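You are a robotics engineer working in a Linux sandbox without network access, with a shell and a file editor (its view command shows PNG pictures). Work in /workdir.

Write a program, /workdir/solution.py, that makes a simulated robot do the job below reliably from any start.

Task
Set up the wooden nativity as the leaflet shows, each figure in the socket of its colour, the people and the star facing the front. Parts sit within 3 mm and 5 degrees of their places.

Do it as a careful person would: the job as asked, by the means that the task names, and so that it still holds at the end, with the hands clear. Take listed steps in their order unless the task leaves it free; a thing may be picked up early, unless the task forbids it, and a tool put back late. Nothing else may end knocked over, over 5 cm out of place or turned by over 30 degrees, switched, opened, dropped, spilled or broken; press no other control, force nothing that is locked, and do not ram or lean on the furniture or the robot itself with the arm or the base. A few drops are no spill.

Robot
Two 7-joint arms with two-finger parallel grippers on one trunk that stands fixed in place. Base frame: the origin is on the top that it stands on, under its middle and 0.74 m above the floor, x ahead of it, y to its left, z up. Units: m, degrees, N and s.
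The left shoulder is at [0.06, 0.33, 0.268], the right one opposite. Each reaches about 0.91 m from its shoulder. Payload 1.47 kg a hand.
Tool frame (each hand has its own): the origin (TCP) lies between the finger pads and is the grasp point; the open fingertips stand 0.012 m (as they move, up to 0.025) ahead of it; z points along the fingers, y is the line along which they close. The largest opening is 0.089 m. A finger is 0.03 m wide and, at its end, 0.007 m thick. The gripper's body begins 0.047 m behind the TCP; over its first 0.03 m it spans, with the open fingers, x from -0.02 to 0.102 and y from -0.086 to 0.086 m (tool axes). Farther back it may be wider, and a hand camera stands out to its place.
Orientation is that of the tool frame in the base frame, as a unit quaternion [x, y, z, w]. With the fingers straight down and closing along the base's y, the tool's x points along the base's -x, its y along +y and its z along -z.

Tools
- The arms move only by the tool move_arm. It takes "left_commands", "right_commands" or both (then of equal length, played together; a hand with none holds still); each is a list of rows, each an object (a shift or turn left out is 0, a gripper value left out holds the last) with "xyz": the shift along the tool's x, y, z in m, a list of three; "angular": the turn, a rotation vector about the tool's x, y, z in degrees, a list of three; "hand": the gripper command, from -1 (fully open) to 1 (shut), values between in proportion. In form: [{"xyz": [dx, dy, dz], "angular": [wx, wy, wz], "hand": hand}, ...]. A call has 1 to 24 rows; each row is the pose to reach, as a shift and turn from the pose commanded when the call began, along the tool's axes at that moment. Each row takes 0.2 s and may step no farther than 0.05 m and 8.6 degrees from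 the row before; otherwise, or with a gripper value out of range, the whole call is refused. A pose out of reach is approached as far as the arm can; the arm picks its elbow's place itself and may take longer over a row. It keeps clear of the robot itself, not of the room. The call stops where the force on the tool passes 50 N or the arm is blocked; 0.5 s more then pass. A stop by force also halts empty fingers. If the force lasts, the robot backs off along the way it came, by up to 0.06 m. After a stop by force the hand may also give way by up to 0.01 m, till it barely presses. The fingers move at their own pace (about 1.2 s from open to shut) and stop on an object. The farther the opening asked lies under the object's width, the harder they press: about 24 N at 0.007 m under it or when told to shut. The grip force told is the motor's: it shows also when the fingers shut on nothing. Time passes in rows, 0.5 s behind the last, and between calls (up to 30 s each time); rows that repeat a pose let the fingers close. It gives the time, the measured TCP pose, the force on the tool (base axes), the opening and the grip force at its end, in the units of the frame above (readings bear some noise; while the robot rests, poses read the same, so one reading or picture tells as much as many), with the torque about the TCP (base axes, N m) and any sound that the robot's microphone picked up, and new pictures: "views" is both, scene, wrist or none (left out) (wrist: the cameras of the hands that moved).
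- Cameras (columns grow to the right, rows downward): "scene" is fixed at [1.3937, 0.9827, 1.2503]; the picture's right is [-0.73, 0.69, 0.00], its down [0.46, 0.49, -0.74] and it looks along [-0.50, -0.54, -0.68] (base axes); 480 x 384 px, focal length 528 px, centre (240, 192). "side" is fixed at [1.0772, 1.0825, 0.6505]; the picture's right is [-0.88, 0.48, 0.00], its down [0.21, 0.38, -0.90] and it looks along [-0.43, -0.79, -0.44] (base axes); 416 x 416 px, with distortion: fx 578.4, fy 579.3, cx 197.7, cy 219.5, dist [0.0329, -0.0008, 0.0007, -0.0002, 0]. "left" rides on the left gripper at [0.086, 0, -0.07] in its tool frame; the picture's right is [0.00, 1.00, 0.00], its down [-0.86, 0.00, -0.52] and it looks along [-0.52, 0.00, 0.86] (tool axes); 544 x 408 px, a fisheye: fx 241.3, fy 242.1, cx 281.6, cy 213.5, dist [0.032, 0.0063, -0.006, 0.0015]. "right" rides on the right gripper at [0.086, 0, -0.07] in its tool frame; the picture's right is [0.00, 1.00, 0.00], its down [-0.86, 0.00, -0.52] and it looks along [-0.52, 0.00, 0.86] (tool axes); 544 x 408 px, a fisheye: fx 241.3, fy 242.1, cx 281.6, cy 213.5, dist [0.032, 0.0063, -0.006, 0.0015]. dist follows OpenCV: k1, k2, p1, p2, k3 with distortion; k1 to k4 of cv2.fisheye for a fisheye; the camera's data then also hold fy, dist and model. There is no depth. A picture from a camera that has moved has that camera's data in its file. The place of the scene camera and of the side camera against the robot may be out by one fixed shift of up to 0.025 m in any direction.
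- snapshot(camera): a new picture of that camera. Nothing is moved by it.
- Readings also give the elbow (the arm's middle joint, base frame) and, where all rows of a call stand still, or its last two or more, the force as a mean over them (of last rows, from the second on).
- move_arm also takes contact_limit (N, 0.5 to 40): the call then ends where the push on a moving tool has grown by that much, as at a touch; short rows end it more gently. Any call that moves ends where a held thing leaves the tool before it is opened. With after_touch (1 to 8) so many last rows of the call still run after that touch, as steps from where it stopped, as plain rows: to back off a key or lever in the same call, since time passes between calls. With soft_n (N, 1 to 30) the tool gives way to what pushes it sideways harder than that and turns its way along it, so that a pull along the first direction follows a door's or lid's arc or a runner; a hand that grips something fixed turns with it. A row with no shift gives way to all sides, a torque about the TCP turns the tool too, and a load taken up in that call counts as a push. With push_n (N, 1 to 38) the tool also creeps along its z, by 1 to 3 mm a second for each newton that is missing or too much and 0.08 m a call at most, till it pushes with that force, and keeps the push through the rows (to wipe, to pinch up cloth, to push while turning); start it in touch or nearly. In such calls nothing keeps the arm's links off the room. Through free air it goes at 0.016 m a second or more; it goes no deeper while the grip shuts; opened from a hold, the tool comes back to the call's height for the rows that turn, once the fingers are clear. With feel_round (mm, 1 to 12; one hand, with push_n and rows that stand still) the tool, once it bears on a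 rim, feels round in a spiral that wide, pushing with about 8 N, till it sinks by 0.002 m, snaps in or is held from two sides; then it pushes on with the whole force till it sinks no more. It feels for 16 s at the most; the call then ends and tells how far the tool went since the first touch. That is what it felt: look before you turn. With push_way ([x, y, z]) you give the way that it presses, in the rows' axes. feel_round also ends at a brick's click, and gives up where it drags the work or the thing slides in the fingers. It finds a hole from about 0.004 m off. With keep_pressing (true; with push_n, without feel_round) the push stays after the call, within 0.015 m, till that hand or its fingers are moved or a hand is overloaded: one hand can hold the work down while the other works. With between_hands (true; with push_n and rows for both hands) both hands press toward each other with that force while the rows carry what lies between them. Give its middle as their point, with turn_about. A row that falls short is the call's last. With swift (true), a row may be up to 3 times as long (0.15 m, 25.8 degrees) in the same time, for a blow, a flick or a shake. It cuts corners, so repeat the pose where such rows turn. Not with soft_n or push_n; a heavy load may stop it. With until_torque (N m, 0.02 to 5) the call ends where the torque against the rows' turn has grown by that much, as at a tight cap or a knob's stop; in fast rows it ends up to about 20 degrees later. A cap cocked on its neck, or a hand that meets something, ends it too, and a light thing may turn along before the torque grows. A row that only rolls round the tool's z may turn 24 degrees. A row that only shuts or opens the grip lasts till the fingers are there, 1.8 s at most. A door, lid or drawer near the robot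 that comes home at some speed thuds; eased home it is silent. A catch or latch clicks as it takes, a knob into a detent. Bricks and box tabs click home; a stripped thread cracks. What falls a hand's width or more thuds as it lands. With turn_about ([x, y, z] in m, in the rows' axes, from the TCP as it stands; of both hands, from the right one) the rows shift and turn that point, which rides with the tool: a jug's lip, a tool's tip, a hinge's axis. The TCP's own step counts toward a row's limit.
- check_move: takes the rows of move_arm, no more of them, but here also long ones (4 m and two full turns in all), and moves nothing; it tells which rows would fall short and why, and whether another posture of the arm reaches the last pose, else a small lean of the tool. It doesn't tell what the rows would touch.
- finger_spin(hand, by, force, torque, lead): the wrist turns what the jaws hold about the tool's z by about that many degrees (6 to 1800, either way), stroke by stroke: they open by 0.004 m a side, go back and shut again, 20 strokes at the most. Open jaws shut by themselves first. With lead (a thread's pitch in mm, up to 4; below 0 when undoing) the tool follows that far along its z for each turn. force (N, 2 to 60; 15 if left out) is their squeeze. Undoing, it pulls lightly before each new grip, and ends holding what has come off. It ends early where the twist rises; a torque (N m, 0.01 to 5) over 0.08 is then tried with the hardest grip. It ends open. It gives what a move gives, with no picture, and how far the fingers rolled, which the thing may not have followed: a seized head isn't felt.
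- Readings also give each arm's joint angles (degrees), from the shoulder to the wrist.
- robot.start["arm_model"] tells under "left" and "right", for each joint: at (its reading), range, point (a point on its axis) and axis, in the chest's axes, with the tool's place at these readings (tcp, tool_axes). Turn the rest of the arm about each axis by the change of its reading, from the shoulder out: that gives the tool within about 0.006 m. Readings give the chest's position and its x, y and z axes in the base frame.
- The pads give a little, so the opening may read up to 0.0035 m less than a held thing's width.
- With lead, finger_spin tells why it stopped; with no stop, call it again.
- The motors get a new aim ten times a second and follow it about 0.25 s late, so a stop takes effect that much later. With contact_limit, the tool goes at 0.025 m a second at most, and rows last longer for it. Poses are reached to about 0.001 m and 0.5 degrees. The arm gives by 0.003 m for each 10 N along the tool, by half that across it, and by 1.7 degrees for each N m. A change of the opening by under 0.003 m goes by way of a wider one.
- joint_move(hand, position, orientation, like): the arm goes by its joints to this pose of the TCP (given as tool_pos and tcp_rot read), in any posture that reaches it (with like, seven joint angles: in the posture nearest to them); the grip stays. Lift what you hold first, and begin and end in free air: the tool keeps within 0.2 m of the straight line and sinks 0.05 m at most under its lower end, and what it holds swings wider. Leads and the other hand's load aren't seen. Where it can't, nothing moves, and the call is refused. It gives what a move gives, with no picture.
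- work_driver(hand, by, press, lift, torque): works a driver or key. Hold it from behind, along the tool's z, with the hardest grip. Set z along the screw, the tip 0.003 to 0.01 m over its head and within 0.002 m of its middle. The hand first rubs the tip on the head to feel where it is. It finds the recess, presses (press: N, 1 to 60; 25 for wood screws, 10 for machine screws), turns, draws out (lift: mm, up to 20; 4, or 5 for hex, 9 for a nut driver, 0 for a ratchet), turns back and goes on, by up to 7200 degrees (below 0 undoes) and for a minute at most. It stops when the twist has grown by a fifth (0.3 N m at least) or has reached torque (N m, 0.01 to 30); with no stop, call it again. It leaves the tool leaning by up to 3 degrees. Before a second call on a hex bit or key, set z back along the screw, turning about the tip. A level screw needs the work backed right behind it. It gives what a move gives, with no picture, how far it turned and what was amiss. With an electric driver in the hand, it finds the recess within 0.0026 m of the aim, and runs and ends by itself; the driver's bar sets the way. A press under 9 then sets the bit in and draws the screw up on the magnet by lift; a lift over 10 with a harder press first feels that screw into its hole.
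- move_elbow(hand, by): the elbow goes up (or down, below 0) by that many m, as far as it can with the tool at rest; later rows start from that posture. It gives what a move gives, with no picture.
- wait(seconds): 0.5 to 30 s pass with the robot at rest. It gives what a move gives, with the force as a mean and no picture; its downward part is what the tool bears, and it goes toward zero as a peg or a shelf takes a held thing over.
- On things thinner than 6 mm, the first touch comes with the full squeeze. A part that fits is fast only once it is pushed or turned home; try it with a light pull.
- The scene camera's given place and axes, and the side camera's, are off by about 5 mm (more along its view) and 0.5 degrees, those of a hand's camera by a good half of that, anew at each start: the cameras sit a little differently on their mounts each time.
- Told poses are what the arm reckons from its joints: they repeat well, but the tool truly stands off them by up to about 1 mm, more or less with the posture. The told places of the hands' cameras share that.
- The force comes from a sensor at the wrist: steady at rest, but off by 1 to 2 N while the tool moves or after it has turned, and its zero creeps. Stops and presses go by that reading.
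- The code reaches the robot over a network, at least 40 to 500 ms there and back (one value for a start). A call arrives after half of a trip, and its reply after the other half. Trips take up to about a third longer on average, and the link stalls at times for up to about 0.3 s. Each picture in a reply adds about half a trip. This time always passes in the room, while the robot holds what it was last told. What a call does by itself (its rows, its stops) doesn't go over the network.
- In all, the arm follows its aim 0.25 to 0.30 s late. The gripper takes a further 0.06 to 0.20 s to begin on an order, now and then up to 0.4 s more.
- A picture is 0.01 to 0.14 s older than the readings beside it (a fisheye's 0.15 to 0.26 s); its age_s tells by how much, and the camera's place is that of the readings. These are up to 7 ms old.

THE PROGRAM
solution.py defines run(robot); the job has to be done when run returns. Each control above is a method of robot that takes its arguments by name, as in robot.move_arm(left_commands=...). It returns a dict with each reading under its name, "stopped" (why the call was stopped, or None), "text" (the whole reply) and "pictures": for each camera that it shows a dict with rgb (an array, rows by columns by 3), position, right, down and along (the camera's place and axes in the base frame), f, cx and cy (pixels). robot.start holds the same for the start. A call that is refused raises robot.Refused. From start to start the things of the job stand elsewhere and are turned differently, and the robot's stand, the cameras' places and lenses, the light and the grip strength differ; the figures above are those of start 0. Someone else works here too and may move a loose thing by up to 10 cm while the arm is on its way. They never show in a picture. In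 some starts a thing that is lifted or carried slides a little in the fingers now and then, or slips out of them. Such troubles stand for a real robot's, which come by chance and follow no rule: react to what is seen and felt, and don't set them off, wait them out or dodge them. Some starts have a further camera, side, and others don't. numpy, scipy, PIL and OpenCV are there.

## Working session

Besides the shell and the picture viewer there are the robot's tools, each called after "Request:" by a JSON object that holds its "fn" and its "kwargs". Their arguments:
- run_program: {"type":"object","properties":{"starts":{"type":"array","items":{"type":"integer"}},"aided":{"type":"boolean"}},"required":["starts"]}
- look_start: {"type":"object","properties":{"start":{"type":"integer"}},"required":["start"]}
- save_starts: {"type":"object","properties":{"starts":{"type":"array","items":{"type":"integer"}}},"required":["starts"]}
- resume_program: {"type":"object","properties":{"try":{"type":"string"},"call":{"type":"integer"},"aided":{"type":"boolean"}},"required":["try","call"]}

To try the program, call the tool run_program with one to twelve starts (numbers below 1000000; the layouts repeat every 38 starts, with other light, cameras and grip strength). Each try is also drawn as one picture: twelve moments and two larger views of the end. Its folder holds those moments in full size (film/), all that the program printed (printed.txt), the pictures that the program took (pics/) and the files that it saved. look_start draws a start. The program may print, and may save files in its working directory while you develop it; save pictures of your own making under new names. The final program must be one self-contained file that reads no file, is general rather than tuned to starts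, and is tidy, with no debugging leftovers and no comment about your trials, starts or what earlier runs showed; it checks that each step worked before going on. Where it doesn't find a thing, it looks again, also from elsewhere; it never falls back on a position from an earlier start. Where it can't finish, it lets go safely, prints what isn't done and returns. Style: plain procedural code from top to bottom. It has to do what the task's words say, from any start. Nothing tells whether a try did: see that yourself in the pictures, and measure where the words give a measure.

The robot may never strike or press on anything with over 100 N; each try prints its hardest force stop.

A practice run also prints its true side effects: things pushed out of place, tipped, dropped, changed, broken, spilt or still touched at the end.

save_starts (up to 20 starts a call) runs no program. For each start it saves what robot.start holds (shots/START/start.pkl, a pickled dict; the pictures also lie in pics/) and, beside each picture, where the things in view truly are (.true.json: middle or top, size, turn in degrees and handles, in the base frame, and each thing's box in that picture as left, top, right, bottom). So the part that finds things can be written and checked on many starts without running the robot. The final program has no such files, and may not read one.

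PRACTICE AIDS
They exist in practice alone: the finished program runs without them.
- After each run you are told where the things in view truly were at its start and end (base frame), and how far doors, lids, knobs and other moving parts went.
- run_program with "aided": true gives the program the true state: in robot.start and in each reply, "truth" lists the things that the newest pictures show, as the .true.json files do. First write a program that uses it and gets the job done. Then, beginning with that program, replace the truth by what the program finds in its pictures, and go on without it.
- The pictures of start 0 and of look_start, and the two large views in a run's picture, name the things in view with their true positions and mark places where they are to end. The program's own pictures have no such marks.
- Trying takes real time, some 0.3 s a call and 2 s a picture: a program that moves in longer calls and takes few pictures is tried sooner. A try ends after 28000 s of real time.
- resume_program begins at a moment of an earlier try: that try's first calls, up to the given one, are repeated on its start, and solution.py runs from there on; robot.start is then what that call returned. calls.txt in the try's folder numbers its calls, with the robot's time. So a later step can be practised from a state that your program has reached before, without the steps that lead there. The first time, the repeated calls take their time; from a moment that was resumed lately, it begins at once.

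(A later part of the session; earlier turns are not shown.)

View /workdir/pics/a.png

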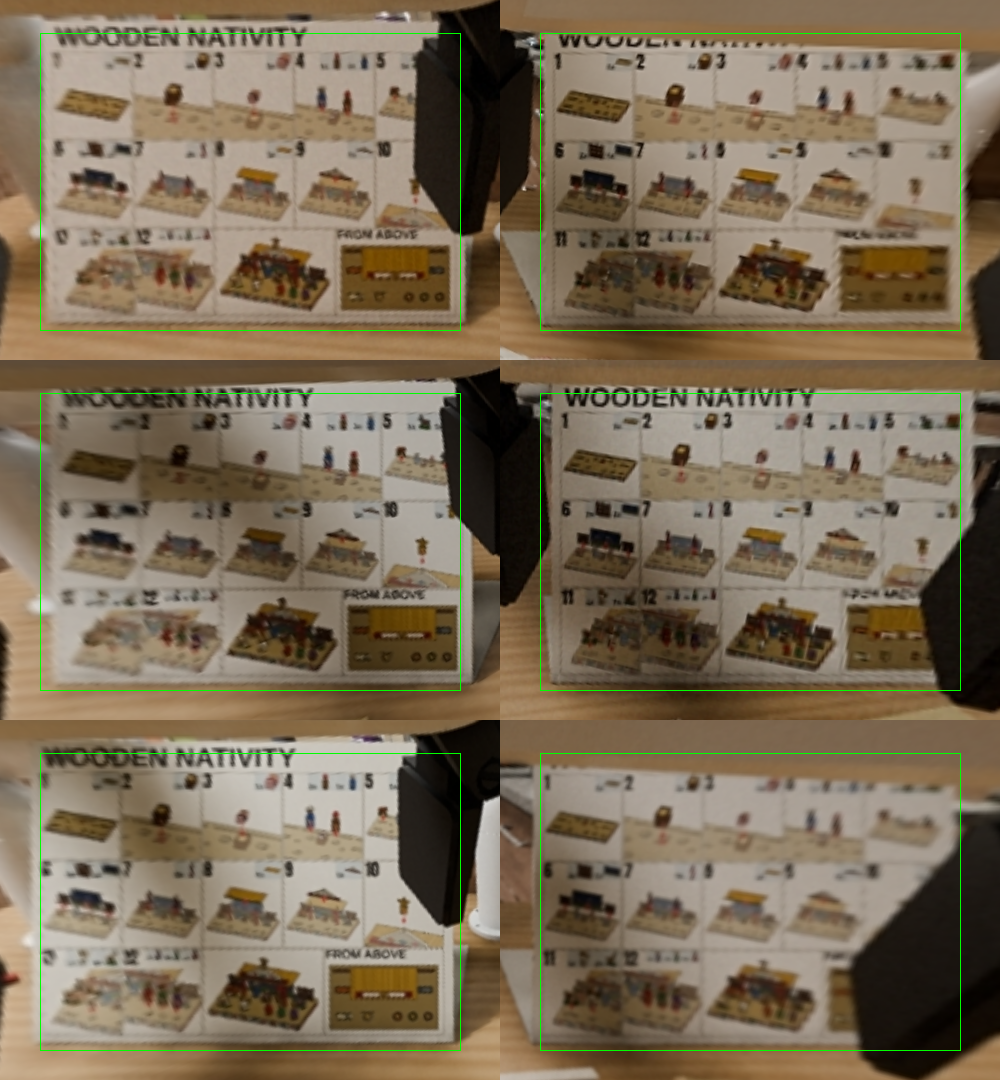

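View /workdir/pics/b.png

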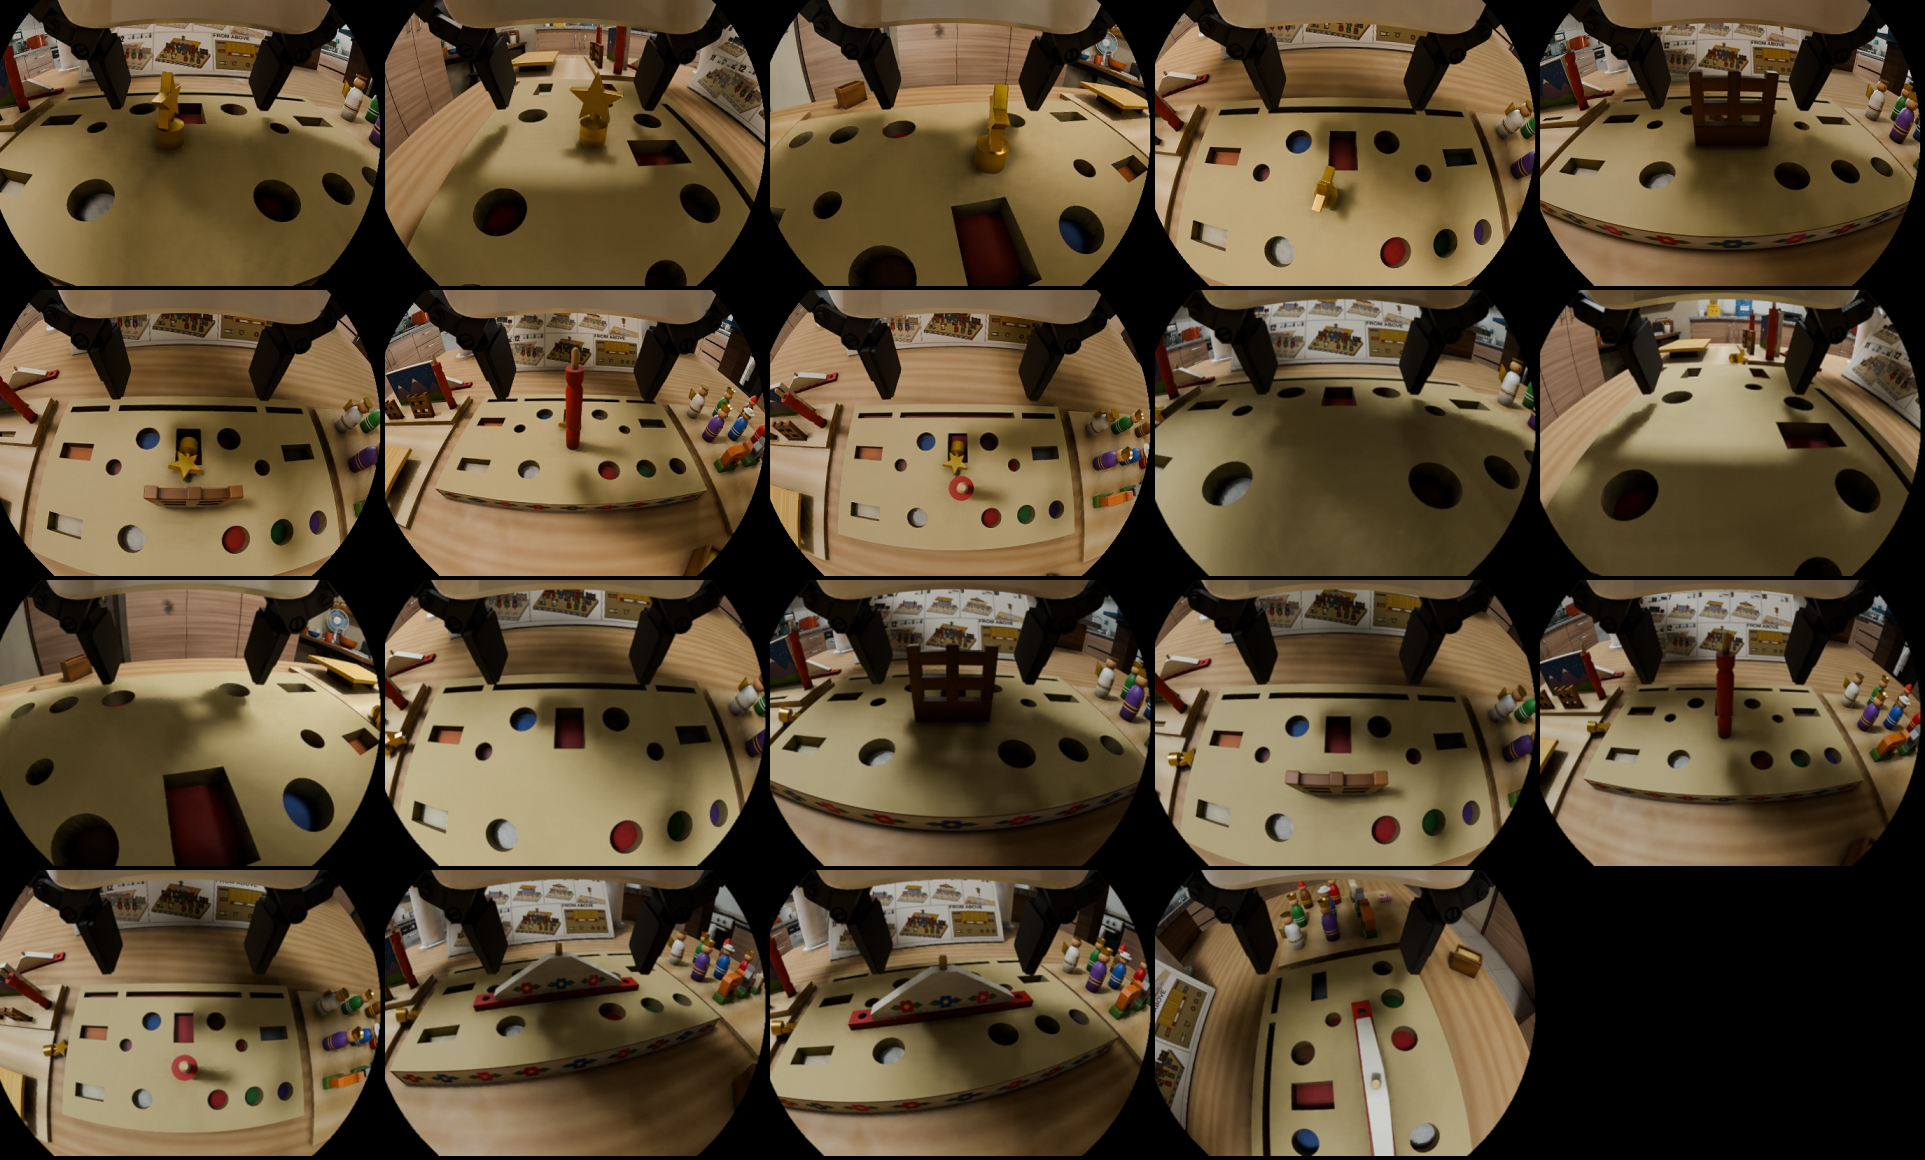

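```bash
cd /workdir && wc -l src/*.py && cat mk.sh lg.sh && cat src/10_head.py src/20_shapes.py src/25_hand.py
```

```text
  124 src/10_head.py
  315 src/20_shapes.py
   26 src/25_hand.py
  240 src/30_vision.py
  235 src/40_find.py
  267 src/50_arm.py
  192 src/60_look.py
  169 src/70_plan.py
  173 src/80_work.py
 1741 total
#!/bin/bash
# mk.sh [final|survey]
cd /workdir
if [ "$1" = final ]; then cat src/*.py | grep -v '#D$' | cat -s | python3 -c "
import sys,re
s=sys.stdin.read()
s=re.sub(r'\n\n(?=def |@functools|# -----)','\n\n\n',s)
s=re.sub(r'(# -----[^\n]*)\n\n\n',r'\1\n\n',s)
sys.stdout.write(s)" > solution.py
elif [ "$1" = survey ]; then cat src/*.py | sed 's/^SURVEY_ONLY = False/SURVEY_ONLY = True/' > solution.py
else cat src/*.py > solution.py; fi
python3 -m py_compile solution.py && wc -l solution.py
#!/bin/bash
# lg.sh run pattern [n]
sed -n "/===== $2/,\$p" /workdir/runs/$1/log.txt | grep -v "travel\|glide stopped" | sed 's/stopped in row[^[]*//; s/  */ /g; s/\[ /[/g' | cut -c1-170 | head -${3:-30}
"""Set up the wooden nativity, step by step as its leaflet shows.

Every part is found by fitting its shape to the hand cameras' pictures.  A grip is chosen that is
clear of all else both where the part is and where it goes, the part is measured again in the
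fingers, eased into its place, and checked there.

Lengths are in mm and angles in degrees; poses are 4 x 4 matrices in the base frame.  A part's own
frame has its origin under the middle of its foot, z up, and its front towards -y.
"""
import functools
import itertools
from types import SimpleNamespace as Record

import cv2
import numpy as np
from scipy.ndimage import gaussian_filter
from scipy.optimize import least_squares
from scipy.spatial import cKDTree
from scipy.spatial.transform import Rotation

HANDS = ("left", "right")
SIDE = {"left": 1, "right": -1}
OTHER = {"left": "right", "right": "left"}
UP = np.array([0.0, 0.0, 1.0])
CORNERS = np.array(list(itertools.product((-1, 1), repeat=3)))
UPRIGHT = np.array([0.0, -15.0, 0.0, 110.0, 0.0, 85.0, 0.0])
STRETCHED = 38
PEOPLE = ("mother", "father", "angel", "red king", "green king", "purple king")
MARKED = ("mother", "father", "red king", "green king", "purple king", "roof", "gable")
TABLE = (150, 790, -680, 680)
SLABS = {"plinth": [(-160, 160, -95, 95, 20)], "roof": [(-98, 98, -47, 47, 6)],
         "rack": [(-130, 130, -55, 205, 8), (-127, 127, 121, 199, 20), (-50, 50, -30, 30, 28)]}

# The leaflet's steps: name, kind, place on the plinth, how deep it goes in or on, what it rests on.
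POSTS = ("left post", "right post")
STEPS = [
    ("manger", "manger", (0, 32, 8), 12, ()),
    ("baby", "baby", (0, 32, 32), 5, ("manger",)),
    ("mother", "mother", (-41, 40, 8), 12, ()),
    ("father", "father", (41, 40, 8), 12, ()),
    ("ox", "ox", (-121, 22, 8), 12, ()),
    ("donkey", "donkey", (121, 22, 8), 12, ()),
    ("wall", "wall", (0, 78, 8), 12, ()),
    ("left fence", "fence", (-121, 78, 8), 12, ()),
    ("right fence", "fence", (121, 78, 8), 12, ()),
    ("left post", "post", (-72, 8, 8), 12, ()),
    ("right post", "post", (72, 8, 8), 12, ()),
    ("roof", "roof", (0, 41, 106), 18, POSTS),
    ("gable", "gable", (0, 8, 112), 12, POSTS),
    ("star", "star", (0, 8, 154), 11, ("gable",)),
    ("llama", "llama", (-118, -56, 8), 12, ()),
    ("angel", "angel", (-48, -56, 8), 12, ()),
    ("red king", "red king", (40, -56, 8), 12, ()),
    ("green king", "green king", (85, -56, 8), 12, ()),
    ("purple king", "purple king", (130, -56, 8), 12, ())]
FIND_ORDER = ("roof", "wall", "post", "fence", "gable", "mother", "purple king", "green king",
              "red king", "father", "ox", "donkey", "angel", "llama", "manger", "baby", "star")
SURVEY_ONLY = False  #D
LOOKS_THE_SAME_AFTER = {"manger": 180, "fence": 180, "star": 180, "post": 30}
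FREE_SPOTS = [(-4, -50, 20), (85, -22, 20), (-85, -24, 20), (0, -22, 20)]
PLINTH_EDGE_SPOTS = [(-130, -70, 20), (0, -70, 20), (130, -70, 20)]
RACK_SPOTS = [(0, 0, 28), (-102, 160, 20), (-85, 175, 20), (0, 177, 20)]


def note(job, *words):  #D
    with open("log.txt", "a") as log, np.printoptions(precision=2, suppress=True, linewidth=200):  #D
        print(f"{job.time:6.1f}", *[round(w, 2) if isinstance(w, float) else w for w in words], file=log)  #D


# ---------------------------------------------------------------- poses

def shift(x=0.0, y=0.0, z=0.0):
    pose = np.eye(4)
    pose[:3, 3] = x, y, z
    return pose


def turn(x=0.0, y=0.0, z=0.0):
    """The turn with this rotation vector."""
    pose = np.eye(4)
    pose[:3, :3] = cv2.Rodrigues(np.radians([float(x), float(y), float(z)]))[0]
    return pose


def inverse(pose):
    return np.linalg.inv(pose)


def moved(pose, points):
    return np.asarray(points, float) @ pose[:3, :3].T + pose[:3, 3]


def unit(vectors):
    return vectors / (np.linalg.norm(vectors, axis=-1, keepdims=True) + 1e-12)


def heading(vector):
    return np.degrees(np.arctan2(vector[1], vector[0]))


def bearing(angle):
    return turn(z=angle)[:3, 0]


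def tilt(pose):
    return np.degrees(np.arccos(np.clip(pose[2, 2], -1, 1)))


def turn_between(first, second):
    """The rotation vector, in base axes, that turns the first pose into the second."""
    return Rotation.from_matrix(second[:3, :3] @ first[:3, :3].T).as_rotvec(degrees=True)


def gap(first, second, point=(0, 0, 0)):
    """How far apart two poses of one thing are: at one of its points, and in angle."""
    return (np.linalg.norm(moved(first, point) - moved(second, point)),
            np.linalg.norm(turn_between(first, second)))


def tool_pose(position, yaw, lean=0.0):
    """Fingers down and the camera on the side of yaw; a lean swings the fingers to that side."""
    return shift(*position) @ turn(z=yaw) @ turn(x=180) @ turn(y=lean)


# ---------------------------------------------------------------- shapes

# How each paint looks in the shade, in the light, and where it glints.
PAINT = {
    "blue": [(12, 20, 32), (22, 62, 118), (70, 100, 145)],
    "green": [(10, 14, 0), (30, 80, 25), (80, 105, 60)],
    "purple": [(28, 12, 20), (80, 42, 100), (115, 80, 125)],
    "red": [(45, 4, 0), (150, 18, 3), (185, 95, 82)],
    "brown": [(16, 5, 0), (90, 50, 6), (150, 112, 82)],
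    "white": [(80, 62, 40), (188, 187, 182), (215, 205, 188)],
    "cream": [(85, 65, 34), (160, 146, 118), (192, 183, 162)],
    "grey": [(32, 27, 18), (100, 97, 88), (145, 142, 138)],
    "orange": [(55, 20, 0), (175, 85, 15), (200, 135, 92)],
    "pink": [(100, 58, 45), (170, 120, 112), (200, 163, 158)],
    "gold": [(68, 40, 0), (175, 130, 12), (205, 175, 110)],
    "skin": [(66, 34, 6), (155, 105, 50), (185, 140, 100)],
    "black": [(8, 4, 2), (25, 20, 15), (60, 50, 40)],
    "straw": [(100, 70, 4), (190, 152, 72), (215, 185, 135)],
    "hay": [(90, 66, 20), (180, 155, 85), (195, 175, 125)],
    "night": [(6, 8, 14), (20, 30, 50), (45, 48, 62)],
    "hill": [(19, 10, 8), (55, 35, 35), (70, 52, 52)],
    "peg": [(80, 50, 18), (160, 130, 85), (200, 180, 145)],
    "sand": [(85, 67, 32), (168, 148, 104), (196, 182, 148)],
    "hole": [(8, 3, 0), (60, 30, 20), (100, 85, 60)],
    "paper": [(70, 60, 46), (165, 159, 149), (204, 198, 189)],
    "wood": [(85, 58, 24), (168, 131, 88), (216, 187, 153)],
    "tray": [(80, 57, 28), (168, 143, 104), (210, 196, 172)],
    "tiles": [(85, 70, 55), (155, 141, 124), (200, 189, 176)]}
GROUNDS = ("wood", "tray", "tiles", "paper", "sand", "straw")
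LIT = (np.array(list(PAINT.values()))[:, 1] / 255) ** 2.2 + 0.005
PAINTS = list(PAINT)
SPACING = 1.0
LIFT = 0.05
LEAFLET_LEAN = 30


def ring(x, y, radius, count=20):
    angles = np.arange(count) * 2 * np.pi / count
    return np.c_[x + radius * np.cos(angles), y + radius * np.sin(angles)]


def oblong(x0, x1, y0, y1):
    return np.array([(x0, y0), (x1, y0), (x1, y1), (x0, y1)], float)


def cut_into_triangles(outline):
    """Corner numbers of the triangles that fill an anticlockwise outline."""
    def area(a, b, c):
        (x0, y0), (x1, y1), (x2, y2) = outline[a], outline[b], outline[c]
        return (x1 - x0) * (y2 - y0) - (y1 - y0) * (x2 - x0)

    left, triangles = list(range(len(outline))), []
    while len(left) > 2:
        ears = ((left[i - 2], left[i - 1], left[i]) for i in range(len(left)))
        a, b, c = next((a, b, c) for a, b, c in ears if area(a, b, c) > 0 and not any(
            min(area(a, b, p), area(b, c, p), area(c, a, p)) > 0 for p in left))
        triangles.append((a, b, c))
        left.remove(b)
    return triangles


def lathe(profile, paint, at=(0, 0, 0), sides=24):
    """A turned solid: (radius, height) from the bottom up, with one paint or one for each step."""
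    paints = [paint] * len(profile) if isinstance(paint, str) else paint
    rings = [np.c_[ring(0, 0, radius, sides), np.full(sides, z)] + at for radius, z in profile]
    faces = []
    for low, high, colour in zip(rings, rings[1:], paints):
        for i in range(sides):
            faces += [((low[i - 1], low[i], high[i]), colour, None),
                      ((low[i - 1], high[i], high[i - 1]), colour, None)]
    return faces


def ball(radius, at, paint):
    angles = np.linspace(0, np.pi, 10)
    return lathe(np.c_[np.sin(angles), -np.cos(angles)].round(6) * radius, paint, at, 18)


def board(outline, y0, y1, paint):
    """A solid sawn from a board: its anticlockwise outline in (x, z), between two values of y."""
    front, back = ([(x, y, z) for x, z in outline] for y in (y0, y1))
    corners = []
    for a, b, c in cut_into_triangles(outline):
        corners += [(front[a], front[b], front[c]), (back[c], back[b], back[a])]
    for i in range(len(outline)):
        corners += [(front[i], front[i - 1], back[i - 1]), (front[i], back[i - 1], back[i])]
    return [(triangle, paint, None) for triangle in corners]


def block(x0, x1, y0, y1, z0, z1, paint):
    return board(oblong(x0, x1, z0, z1), y0, y1, paint)


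def patch(outline, place, paint, ground):
    """A painted patch; place maps a corner of its outline onto the surface."""
    corners = [place(*corner) for corner in outline]
    return [([corners[i] for i in triangle], paint, ground)
            for triangle in cut_into_triangles(outline)]


def on_front(outline, y, paint, ground):
    return patch(outline, lambda x, z: (x, y - LIFT, z), paint, ground)


def on_top(outline, z, paint, ground):
    return patch(outline, lambda x, y: (x, y, z + LIFT), paint, ground)


def on_round(outline, radius, paint, ground):
    return patch(outline, lambda x, z: (x, -np.sqrt(radius ** 2 - x ** 2), z), paint, ground)


def mirrored(solid, factors):
    return [(np.array(corners)[::-1] * factors, paint, ground) for corners, paint, ground in solid]


def make_shape(solids):
    """Join solids and patches into one shape, with points along its edges and over its skin."""
    corners, paints, flat, sides = [], [], [], {}
    for number, solid in enumerate(solids):
        for triangle, paint, ground in solid:
            keys = [tuple(corner) for corner in np.round(triangle, 3).tolist()]
            if len(set(keys)) == 3:
                for i in range(3):
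                    key = (number, ground) + tuple(sorted((keys[i - 1], keys[i])))
                    sides.setdefault(key, []).append(len(corners))
                corners.append(triangle)
                paints.append(PAINTS.index(paint))
                flat.append(ground is not None)
    corners, paints, flat = np.array(corners, float), np.array(paints), np.array(flat)
    spans = np.cross(corners[:, 1] - corners[:, 0], corners[:, 2] - corners[:, 0])
    normals, areas = unit(spans), np.linalg.norm(spans, axis=1) / 2

    ends = np.array([key[2:] for key in sides])
    faces = np.array([(pair[0], pair[-1]) for pair in sides.values()])
    beside = paints[faces]
    beside[:, 1] = [PAINTS.index(key[1]) if len(pair) == 1 and key[1] else paints[pair[-1]]
                    for key, pair in sides.items()]
    bend = (normals[faces[:, 0]] * normals[faces[:, 1]]).sum(1)
    real = (beside[:, 0] != beside[:, 1]) | ((bend < 0.9999) & ~flat[faces[:, 0]])
    lengths = np.linalg.norm(ends[:, 1] - ends[:, 0], axis=1)
    counts = np.ceil(lengths / SPACING).astype(int) * real
    edge = np.repeat(np.arange(len(ends)), counts)
    along = np.concatenate([(np.arange(n) + 0.5) / n for n in counts if n])[:, None]
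    edges = Record(points=ends[edge, 0] * (1 - along) + ends[edge, 1] * along,
                   ways=unit(ends[edge, 1] - ends[edge, 0]), faces=faces[edge],
                   paints=beside[edge], sharp=bend[edge] < 0.6, flat=flat[faces[edge, 0]],
                   lengths=lengths[edge] / counts[edge])

    random = np.random.default_rng(0)
    weights = areas * ~flat
    face = random.choice(len(areas), int(np.clip(weights.sum() / 12, 400, 1500)),
                         p=weights / weights.sum())
    points = np.einsum("ij,ijk->ik", random.dirichlet([1, 1, 1], len(face)), corners[face])
    skin = Record(points=points, normals=normals[face], paints=paints[face], area=weights.sum())
    for i in np.flatnonzero(flat):
        a, b, c = corners[i]
        u, v, height = np.linalg.solve(np.c_[b - a, c - a, normals[i]], (points - a).T)
        skin.paints[(u > 0) & (v > 0) & (u + v < 1) & (abs(height) < 1)] = paints[i]

    cloud = np.r_[corners.reshape(-1, 3), edges.points, points]
    low, high = cloud.min(0), cloud.max(0)
    middle, radius = (low + high) / 2, np.linalg.norm(high - low) / 2
    cloud = cloud[np.argsort(-np.linalg.norm((cloud - middle) / (high - low), axis=1))]
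    cells = np.round((cloud - middle) / max(6, radius / 14))
    return Record(corners=corners, normals=normals, solid=corners[~flat], edges=edges, skin=skin,
                  cloud=cloud[np.unique(cells, axis=0, return_index=True)[1]],
                  low=low, high=high, middle=middle, radius=radius)


def person(robe, trim, extras):
    body = lathe([(0, 0), (11.4, 0), (12.1, 0.8), (12.1, 14.6), (12.1, 16.2), (12.1, 19.3),
                  (12.1, 21), (12.1, 34.2), (10, 42), (6, 46.3), (0, 46.3)],
                 [robe] * 3 + [trim, "black", trim] + [robe] * 4)
    eyes = [on_round(ring(x, 55.3, 1.1, 6), 9.2, "black", "skin") for x in (-3.3, 3.3)]
    bib = [(0, 23), (2.1, 23.9), (3, 26), (2.3, 28.4), (4.5, 33.7), (0, 33.71)]
    bib += [(-x, z) for x, z in bib[-2:0:-1]]
    return make_shape([body, ball(9, (0, 0, 54), "skin"), on_round(bib, 12.3, "skin", robe)]
                      + eyes + extras)


def king(robe, trim):
    crown = [(0, 58.5), (7.5, 58.5), (9.8, 68), (0, 68)]
    return person(robe, trim, [lathe(crown, "gold", sides=8)])


def angel():
    wing = board([(3, 26), (17, 31), (19, 51), (3, 42.5)], 11, 13.5, "gold")
    halo = lathe([(0, 62.5), (8.3, 62.5), (8.3, 64.8), (0, 64.8)], "gold")
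    return person("white", "gold", [wing, mirrored(wing, (-1, 1, 1)), halo])


def animal(back, eye, paint, facing):
    legs = [(-18, 12), (-11, 12), (-10, 23), (5, 23), (6, 12), (13, 12)]
    marks = [on_front(oblong(-11.6, 3.4, 25.4, 36.9), -7, "red", paint),
             on_front(oblong(-11.6, 3.4, 31.6, 33.7), -7 - LIFT, "gold", "red"),
             on_front(ring(*eye, 1, 6), -7, "black", paint)]
    solids = [block(-21, 21, -9, 9, 0, 12, "green"), board(legs + back, -7, 7, paint)]
    solids += marks + [mirrored(mark, (1, -1, 1)) for mark in marks]
    return make_shape(solids if facing > 0 else [mirrored(s, (-1, 1, 1)) for s in solids])


def manger():
    rims = [block(x, x + 2.8, -19, 19, 24, 29, "brown") for x in (-12, 9.2)]
    rims += [block(-9.2, 9.2, y, y + 2.8, 24, 29, "brown") for y in (-19, 16.2)]
    return make_shape(rims + [block(-12, 12, -19, 19, 0, 24, "brown"),
                              on_top(oblong(-9.2, 9.2, -16.2, 16.2), 24, "hay", "brown")])


def baby():
    quarter = np.linspace(0, np.pi / 2, 4)
    profile = [(max(4 * np.sin(a), 0.1), 4 - 4 * np.cos(a)) for a in quarter]
    profile = [(0, 0)] + profile + [(radius, 14.3 - z) for radius, z in profile[::-1]] + [(0, 14.3)]
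    bundle = []
    for corners, paint, _ in lathe(profile, "pink", sides=16):
        corners = moved(turn(z=11.25), corners)
        bundle.append((corners + np.sign(corners.round(6)) * (4, 11, 0), paint, None))
    marks = [on_top(oblong(-5, 5, y - 0.6, y + 0.6), 14.3, "red", "pink") for y in (-3, -8)]
    marks.append(on_top(ring(0, 8, 4.9), 14.3, "skin", "pink"))
    return make_shape([bundle, ball(5.1, (0, 8, 12.8), "skin")] + marks)


def fence():
    solids = [block(-28, 28, -4, 4, 0, 17.7, "brown")]
    solids += [block(x, x + 8, -4, 4, 17.7, 55.5, "brown") for x in (-28, -4, 20)]
    solids += [block(x, x + 16, -4, 4, z, z + 8, "brown") for x in (-20, 4) for z in (27, 44)]
    return make_shape(solids)


def wall():
    hills = [(-79, 30), (79, 30), (79, 44), (66, 56), (48, 42), (13, 73), (-19, 40), (-47, 64)]
    return make_shape([
        block(-80, 80, -4, 4, 0, 98, "white"),
        on_front(oblong(-79, 79, 13, 97), -4, "night", "white"),
        on_front(hills, -4 - LIFT, "hill", "night"),
        on_front(oblong(-79, 79, 13, 30), -4 - LIFT, "green", "green"),
        on_front([(-55, 55.5), (-37, 55.5), (-47, 64.5)], -4 - 2 * LIFT, "white", "night"),
        on_front([(4, 63), (13, 65), (25, 62), (13, 73.5)], -4 - 2 * LIFT, "white", "night")])


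def post():
    return make_shape([lathe(
        [(0, 0), (7.3, 0), (8, 0.8), (8, 22), (6.5, 26), (8, 32), (8, 79), (6.5, 85), (8, 89),
         (8, 98), (3, 98), (3, 114.5), (2, 116), (0, 116)], ["red"] * 10 + ["peg"] * 3)])


def roof():
    holes = [on_top(ring(x, -33, 3.6), 6, "hole", "straw") for x in (-72, 72)]
    under = [patch(ring(x, -33, 3.6), lambda u, v: (u, -66 - v, -LIFT), "hole", "straw")
             for x in (-72, 72)]
    return make_shape([block(-98, 98, -47, 47, 0, 6, "straw")] + holes + under)


def gable():
    solids = [block(-84, 84, -9, 9, 0, 8, "red"),
              board([(-62, 8), (62, 8), (62, 12), (9, 42), (-9, 42), (-62, 12)], -7, 7, "white"),
              lathe([(0, 42), (2.8, 42), (2.8, 51.5), (1.8, 53), (0, 53)], "peg")]
    solids += [on_top(ring(x, 0, 4), 8, "hole", "red") for x in (-72, 72)]
    for x, paint in ((-31, "red"), (0, "blue"), (31, "red")):
        solids.append(on_front(ring(x, 16, 5.8, 12), -7, paint, "white"))
        solids += [on_front(ring(x + leaf, 16, 3, 4), -7, "green", "white") for leaf in (-9, 9)]
    return make_shape(solids)


def star():
    points = ring(0, 0, 1, 10)[:, ::-1] * (-1, 1) * np.tile([15.5, 6.7], 5)[:, None] + (0, 28.5)
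    cap = lathe([(0, 0), (8.3, 0), (8.3, 13), (3, 16), (3, 21), (0, 21)], "gold")
    return make_shape([cap, board(points, -2.5, 2.5, "gold")])


def plinth():
    slots = [(0, 78, 80.5, 4.5), (-121, 78, 28.5, 4.5), (121, 78, 28.5, 4.5), (0, 32, 12.5, 19.5),
             (-121, 22, 21.5, 9.5), (121, 22, 21.5, 9.5), (-118, -56, 21.5, 9.5)]
    holes = [oblong(x - a, x + a, y - b, y + b) for x, y, a, b in slots]
    holes += [ring(x, 40, 12.55, 28) for x in (-41, 41)] + [ring(x, 8, 8.5) for x in (-72, 72)]
    holes += [ring(x, -56, 12.55, 28) for x in (-48, 40, 85, 130)]
    shape = make_shape([block(-160, 160, -95, 95, 0, 20, "sand")]
                       + [on_top(hole, 20, "hole", "sand") for hole in holes])
    shape.edges.lengths *= shape.edges.flat  # The outer edges are rounded: only the sockets are fitted.
    return shape


def rack():
    """The tray of the stable's parts, with its rack and with the block under the roof."""
    return make_shape([block(x0, x1, y0, y1, 0, top, "tray") for x0, x1, y0, y1, top in SLABS["rack"]])


def leaflet():
    sheet = block(-210, 210, 0, 2, 7, 313, "paper")
    return make_shape([[(moved(turn(x=-LEAFLET_LEAN), corners), *paints) for corners, *paints in sheet]])


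def all_shapes():
    hat = [(0, 60), (12, 60), (12, 62), (7, 62), (6.3, 67), (0, 67)]
    cap = [(0, 57), (9.2, 57), (7.9, 63), (2, 70), (0, 70)]
    return {
        "plinth": plinth(), "leaflet": leaflet(), "rack": rack(),
        "manger": manger(), "baby": baby(),
        "mother": person("blue", "white", [lathe(hat, "white")]),
        "father": person("brown", "gold", [lathe(cap, "red")]), "angel": angel(),
        "red king": king("red", "gold"), "green king": king("green", "white"),
        "purple king": king("purple", "gold"),
        "ox": animal([(14.6, 26), (22.5, 27), (25.3, 32), (23.7, 36), (20.3, 42), (23.2, 49),
                      (17.5, 44), (14.6, 44.7), (10.6, 48), (10.6, 42), (2.7, 43.2), (-17, 39.4),
                      (-20.5, 33.4)], (19, 35.8), "orange", 1),
        "donkey": animal([(14, 33), (17, 37.2), (23.6, 34), (26.2, 38.4), (18.6, 48.2), (18.7, 56),
                          (15, 49), (13.5, 49.5), (11, 55), (10.4, 45), (4.5, 37.7), (-16, 37.5),
                          (-19.5, 32.2)], (19.2, 42.7), "grey", -1),
        "llama": animal([(15, 31.3), (16.2, 54), (23.3, 55.3), (24, 59.2), (16.5, 63.8),
                         (15.2, 70.5), (13, 63.2), (9.7, 61.3), (7.7, 38.4), (-15, 37.3),
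                         (-20, 40.4), (-19, 26.3)], (17.2, 59.3), "cream", 1),
        "fence": fence(), "wall": wall(), "post": post(), "roof": roof(), "gable": gable(),
        "star": star()}


# ---------------------------------------------------------------- the hand

WIDEST = 88.8
CAMERA = shift(86, 0, -70) @ turn(y=-31.15) @ turn(z=90)


def fingertip(opening):
    """How far the fingertips stand ahead of the TCP: the fingers swing on 55 mm links."""
    return np.sqrt(55 ** 2 - (opening / 2 - 8.9) ** 2) - 30


def hand_boxes(opening):
    """Middles and half sizes of boxes that hold the fingers, body and camera, in tool axes."""
    pad, tip = opening / 2, fingertip(opening)
    knuckle, bend = 53 + 0.39 * opening, -32 - 0.37 * opening
    finger = [(-15, 15, pad, pad + 7, tip - 13, tip), (-15, 15, pad, pad + 14, tip - 42, tip - 13),
              (-14, 14, pad + 1, pad + 26, tip - 56, tip - 42),
              (-8, 8, pad + 10, (pad + 26 + knuckle) / 2, bend - 10, tip - 50),
              (-8, 8, 40, knuckle, bend - 20, bend + 7)]
    boxes = finger + [(x0, x1, -y1, -y0, z0, z1) for x0, x1, y0, y1, z0, z1 in finger]
    boxes += [(-27, 27, -52, 52, -80, -45), (-37, 37, -51, 51, -150, -80),
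              (-59, -30, -18, 18, -117, -77), (68, 108, -17, 17, -100, -61), (35, 85, -8, 8, -126, -86)]
    boxes = np.array(boxes, float).reshape(-1, 3, 2)
    return boxes.mean(2), (boxes[..., 1] - boxes[..., 0]) / 2
```

```bash
cd /workdir && cat src/30_vision.py
```

```text
# ---------------------------------------------------------------- pictures

def project(view, points):
    """Where points appear in a hand camera's fisheye picture."""
    local = (points - view.pose[:3, 3]) @ view.pose[:3, :3]
    off_axis = np.sqrt(local[..., 0] ** 2 + local[..., 1] ** 2) + 1e-9
    angle = np.minimum(np.arctan2(off_axis, local[..., 2]), 1.6)
    square, (k1, k2, k3, k4) = angle * angle, view.dist
    bent = angle * (1 + square * (k1 + square * (k2 + square * (k3 + square * k4))))
    return local[..., :2] * (bent / off_axis)[..., None] * view.focal + view.centre


def sample(image, pixels):
    grid = np.asarray(pixels, np.float32).reshape(len(pixels), -1, 2)
    values = cv2.remap(image, grid, None, cv2.INTER_LINEAR)
    return values.reshape(pixels.shape[:-1] + image.shape[2:])


def nearest_pixels(image, pixels):
    """Rows and columns of the nearest pixels; outside the picture, those of its border."""
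    return (np.clip(pixels[..., 1] + 0.5, 0, image.shape[0] - 1).astype(int),
            np.clip(pixels[..., 0] + 0.5, 0, image.shape[1] - 1).astype(int))


def look_up(image, pixels):
    return image[nearest_pixels(image, pixels)]


TINTS = (16, 64, 40)


def tint_numbers(rgb):
    """Each colour's cell in a table of brightness, redness and yellowness."""
    red, green, blue = np.moveaxis(np.sqrt(np.clip(rgb, 0, 1) + 0.02), -1, 0)
    cells = ((red + green + blue) / 3 * 16, (red - green + 0.24) / 0.012, (green - blue + 0.24) / 0.02)
    return np.ravel_multi_index([cell.astype(int) for cell in cells], TINTS, mode="clip")


def tint_shares(tints):
    counts = np.bincount(tints, minlength=np.prod(TINTS)).reshape(TINTS)
    return gaussian_filter(counts.astype(np.float32) / len(tints), 0.6).ravel()


@functools.cache
def paint_shares():
    """For each paint, how often it shows each tint under changing light."""
    random, count = np.random.default_rng(0), 60000
    blends = random.dirichlet([0.6, 0.8, 0.5], count)
    gains = np.exp(random.normal(0, 0.08, (count, 1)) + random.normal(0, 0.012, (count, 3)))
    grain = random.normal(0, 1.5, (count, 3))
    return np.array([tint_shares(tint_numbers((blends @ looks * gains + grain) / 255))
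                     for looks in PAINT.values()])


def make_view(picture, mount, opening):
    """A picture with its camera; mount is how the camera truly sits against its told pose."""
    told = shift(*np.array(picture["position"]) * 1000)
    axes = np.c_[picture["right"], picture["down"], picture["along"]]
    told[:3, :3] = Rotation.from_matrix(axes).as_matrix()
    rgb = np.asarray(picture["rgb"], np.float32) / 255
    view = Record(told=told, pose=told @ mount, rgb=rgb, light=cv2.GaussianBlur(rgb ** 2.2, (0, 0), 0.6),
                  focal=np.array([picture["f"], picture["fy"]]), dist=np.array(picture["dist"]),
                  centre=np.array([picture["cx"], picture["cy"]]) - 0.5)
    rows, columns = np.indices(rgb.shape[:2])
    clear = np.hypot(columns - view.centre[0], rows - view.centre[1]) < 1.11 * view.focal[0]
    clear = np.pad(clear[4:-4, 4:-4], 4).astype(np.uint8)
    steps = np.array(list(itertools.product(np.linspace(-1, 1, 5), repeat=3)))
    for middle, half in zip(*hand_boxes(opening)):
        if abs(middle[0]) < 10:
            outline = project(view, moved(view.pose @ inverse(CAMERA), middle + half * steps))
            outline = cv2.convexHull(outline.astype(np.int32))
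            cv2.fillConvexPoly(clear, outline, 0)
    view.clear = cv2.erode(clear, np.ones((5, 5), np.uint8)) > 0
    view.tints = tint_numbers(rgb)
    down, right = np.gradient(np.log(view.light + 0.01), axis=(0, 1))
    ways = (down - 1j * right) ** 2  # Squared, so that a line has one value whichever way it runs.
    view.lines = gaussian_filter(view.clear * ways.sum(2) / (abs(ways).sum(2) + 0.03), 0.8)
    return view


def hidden(eye, points, triangles, slack=0.6):
    """Which points have one of the triangles between themselves and the eye."""
    rays, spokes = (points - eye).astype(np.float32), (triangles - eye).astype(np.float32)
    walls = np.cross(spokes[:, [1, 2, 0]], spokes[:, [2, 0, 1]])
    volumes = (walls[:, 0] * spokes[:, 0]).sum(1)
    walls = walls[volumes < -1e-3] / volumes[volumes < -1e-3, None, None]
    u, v, w = (rays @ walls[:, i].T for i in range(3))
    beyond = 1 + slack / np.linalg.norm(rays, axis=1, keepdims=True)
    return ((u > 0) & (v > 0) & (w > 0) & (u + v + w > beyond)).any(1)


def in_sight(view, shape, pose, points, others):
    """Which of a shape's points the camera sees; others are (shape, pose) that may be in the way."""
    eye, world = view.pose[:3, 3], moved(pose, points)
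    seen = look_up(view.clear, project(view, world))
    for other, place in [(shape, pose)] + list(others):
        middle = moved(place, other.middle) - eye
        near = seen & (np.linalg.norm(np.cross(unit(world - eye), middle), axis=1) < other.radius)
        if near.any():
            back = inverse(place)
            seen[near] = ~hidden(moved(back, eye), moved(back, world[near]), other.solid)
    return seen


def expected_edges(view, shape, pose, others):
    """Points on the outlines, creases and painted borders that a view should show."""
    edges, eye = shape.edges, moved(inverse(pose), view.pose[:3, 3])
    facing = (unit(eye - shape.corners[:, 0]) * shape.normals).sum(1)[edges.faces]
    outline = (facing[:, 0] * facing[:, 1] < 0) & ~edges.flat
    painted = edges.paints[:, 0] != edges.paints[:, 1]
    chosen = np.flatnonzero(outline | ((facing.min(1) > 0.2) & (painted | edges.sharp)))
    rays = edges.points[chosen] - eye
    spans = np.linalg.norm(np.cross(edges.ways[chosen], rays), axis=1) / (rays ** 2).sum(1)
    run = np.cumsum(spans * edges.lengths[chosen] * view.focal[0])
    chosen = chosen[np.unique(run // max(2.0, run[-1] / 700), return_index=True)[1]]
    chosen = chosen[in_sight(view, shape, pose, edges.points[chosen], others)]
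    points, ways = edges.points[chosen], edges.ways[chosen]
    near_side = facing[chosen].argmax(1)
    outward = unit(np.cross(ways, points - eye))
    inner = shape.corners[edges.faces[chosen, near_side]].mean(1) - points
    outward *= -np.sign((outward * inner).sum(1))[:, None]
    past = eye + (points + 0.7 * outward - eye) * 3
    free = outline[chosen] & ~hidden(eye, past, shape.solid)
    return Record(points=points, ways=ways, outward=outward, free=free,
                  inside=edges.paints[chosen, near_side], flat=edges.flat[chosen],
                  outside=np.where(painted[chosen] & ~outline[chosen],
                                   edges.paints[chosen, 1 - near_side], -1),
                  weights=np.where(free | painted[chosen], 1.0, 0.35))


def find_edges(view, pose, edges, reach):
    """Note, across each expected edge, where the picture has edges and how well they suit it."""
    edges.pixels = project(view, moved(pose, edges.points))
    along = unit(project(view, moved(pose, edges.points + 0.1 * edges.ways)) - edges.pixels)
    outward = project(view, moved(pose, edges.points + 0.1 * edges.outward)) - edges.pixels
    edges.across = unit(outward - along * (outward * along).sum(1, keepdims=True))
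    steps = np.arange(-reach - 1, reach + 1.1, 0.5)
    line = edges.pixels[:, None] + edges.across[:, None] * steps[:, None]
    light = sum(sample(view.light, line + along[:, None] * aside) for aside in (-1, 0, 1)) / 3
    rise = light[:, 2:] - light[:, :-2]
    slope = np.linalg.norm(rise / np.sqrt(light.mean(1, keepdims=True) + 0.01), axis=2)
    before, here, after = slope[:, :-2], slope[:, 1:-1], slope[:, 2:]
    peak = (here > before) & (here >= after)
    edges.offsets = steps[2:-2] + peak * 0.25 * (after - before) / np.maximum(
        2 * here - before - after, 1e-9)
    change = (rise / (light[:, 2:] + light[:, :-2] + 0.012))[:, 1:-1]
    contrast = (change ** 2).sum(2)
    edges.merits = peak * contrast / (contrast + 0.1 ** 2) * look_up(view.clear, line[:, 2:-2])

    inside, outside = LIT[edges.inside], LIT[edges.outside]
    agreement = (unit(change) * unit((outside - inside) / (outside + inside))[:, None]).sum(2)
    known = (edges.outside >= 0) & (edges.inside != PAINTS.index("hole"))
    edges.merits[known] *= np.clip(0.3 + agreement[known], 0.02, 1)


def match_edges(view, pose, edges, blur):
    """For each edge: how many pixels off the likeliest picture edge lies, and how sure that is."""
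    now = ((project(view, moved(pose, edges.points)) - edges.pixels) * edges.across).sum(1)
    misses = edges.offsets - now[:, None]
    votes = edges.merits ** 2 * np.exp(-0.5 * (misses / blur) ** 2)
    total = votes.sum(1) + 1e-9
    return (votes * misses).sum(1) / total, total / (total + 0.1)


def nudged(pose, frame, change):
    """A pose after a small shift and turn (six numbers) along and about the axes of a frame."""
    return frame @ shift(*change[:3]) @ turn(*change[3:]) @ inverse(frame) @ pose


def edge_slopes(view, pose, edges, frame):
    """How far each edge moves across itself, in pixels, for each of the six numbers of a nudge."""
    world = moved(pose, edges.points)
    pixels = project(view, world[:, None] + np.r_[np.zeros((1, 3)), np.eye(3) * 0.01])
    pull = ((pixels[:, 1:] - pixels[:, :1]) * edges.across[:, None]).sum(2) * 100
    lever = np.radians(np.cross(world - frame[:3, 3], pull))
    return np.c_[pull @ frame[:3, :3], lever @ frame[:3, :3]]


def fit(shape, pose, views, play, others=(), frame=None, reaches=(6, 3)):
    """Fit a shape's edges to the views.

    play is how far the pose may be off, along and about the axes of the frame (by default the
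    base's axes at the shape's origin).  The result has the pose, the share of the edges that the
    pictures bear out, their number, and the doubt that is left in the six numbers.
    """
    frame = shift(*pose[:3, 3]) if frame is None else frame
    stiffness = np.diag(1 / np.maximum(play, 1e-4) ** 2)
    start, change, sights, normal = pose, np.zeros(6), [], stiffness
    for reach in reaches:
        sights = [(view, expected_edges(view, shape, pose, others)) for view in views]
        sights = [(view, edges) for view, edges in sights if len(edges.points) > 5]
        for view, edges in sights:
            find_edges(view, pose, edges, reach)
            edges.slopes = edge_slopes(view, pose, edges, frame)
        for blur in np.repeat(np.geomspace(reach / 2, max(reach / 6, 0.55), 3), 2):
            normal, pull = stiffness.copy(), -stiffness @ change
            for view, edges in sights:
                misses, trust = match_edges(view, pose, edges, blur)
                weighted = edges.slopes.T * trust * edges.weights / max(blur, 1) ** 2
                normal += weighted @ edges.slopes
                pull += weighted @ misses
            change += np.linalg.solve(normal, pull)
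            pose = nudged(start, frame, change)
    borne_out = count = 0.0
    for view, edges in sights:
        edges.misses, edges.trust = match_edges(view, pose, edges, 0.5)
        borne_out += edges.trust @ edges.weights
        count += edges.weights.sum()
    return Record(pose=pose, support=borne_out / (count + 5), count=count, sights=sights,
                  change=change, doubt=np.linalg.inv(normal))


def calibrate(arm, plinth, views, others):
    """Find how a hand's camera sits on its mount, from its views of the plinth."""
    def as_pose(numbers):
        return shift(*numbers[:3]) @ turn(*numbers[3:])

    def misses(numbers):
        place = plinth.pose @ shift(*numbers[6:8]) @ turn(z=numbers[8])
        rows = [numbers[:6] / (5, 5, 5, 1, 1, 1)]
        for view, found, weight in sightings:
            pose = view.told @ as_pose(numbers[:6]) @ inverse(view.pose) @ found.pose
            rows.append(weight @ np.r_[pose[:3, 3] - place[:3, 3], turn_between(place, pose)])
        return np.concatenate(rows)

    wobble = np.diag([0.3, 0.3, 0.3, 0.08, 0.08, 0.08]) ** 2
    for reaches in ((10, 5, 3), (5, 3)):
        fits = [fit(plinth.shape, plinth.pose, [view], (3, 3, 3, 0.4, 0.4, 0.6), others, reaches=reaches)
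                for view in views]
        sightings = [(view, found, np.linalg.cholesky(np.linalg.inv(found.doubt + wobble)).T)
                     for view, found in zip(views, fits) if found.support > 0.45 and found.count > 250]
        numbers = least_squares(misses, np.zeros(9), loss="soft_l1", f_scale=2).x
        arm.mount = as_pose(numbers[:6])
        arm.rest = misses(numbers)[6:].reshape(-1, 6), [round(f.support, 2) for f in fits], numbers  #D
        plinth.pose = plinth.pose @ shift(*numbers[6:8]) @ turn(z=numbers[8])
        for view in views:
            view.pose = view.told @ arm.mount
    return len(sightings)
```

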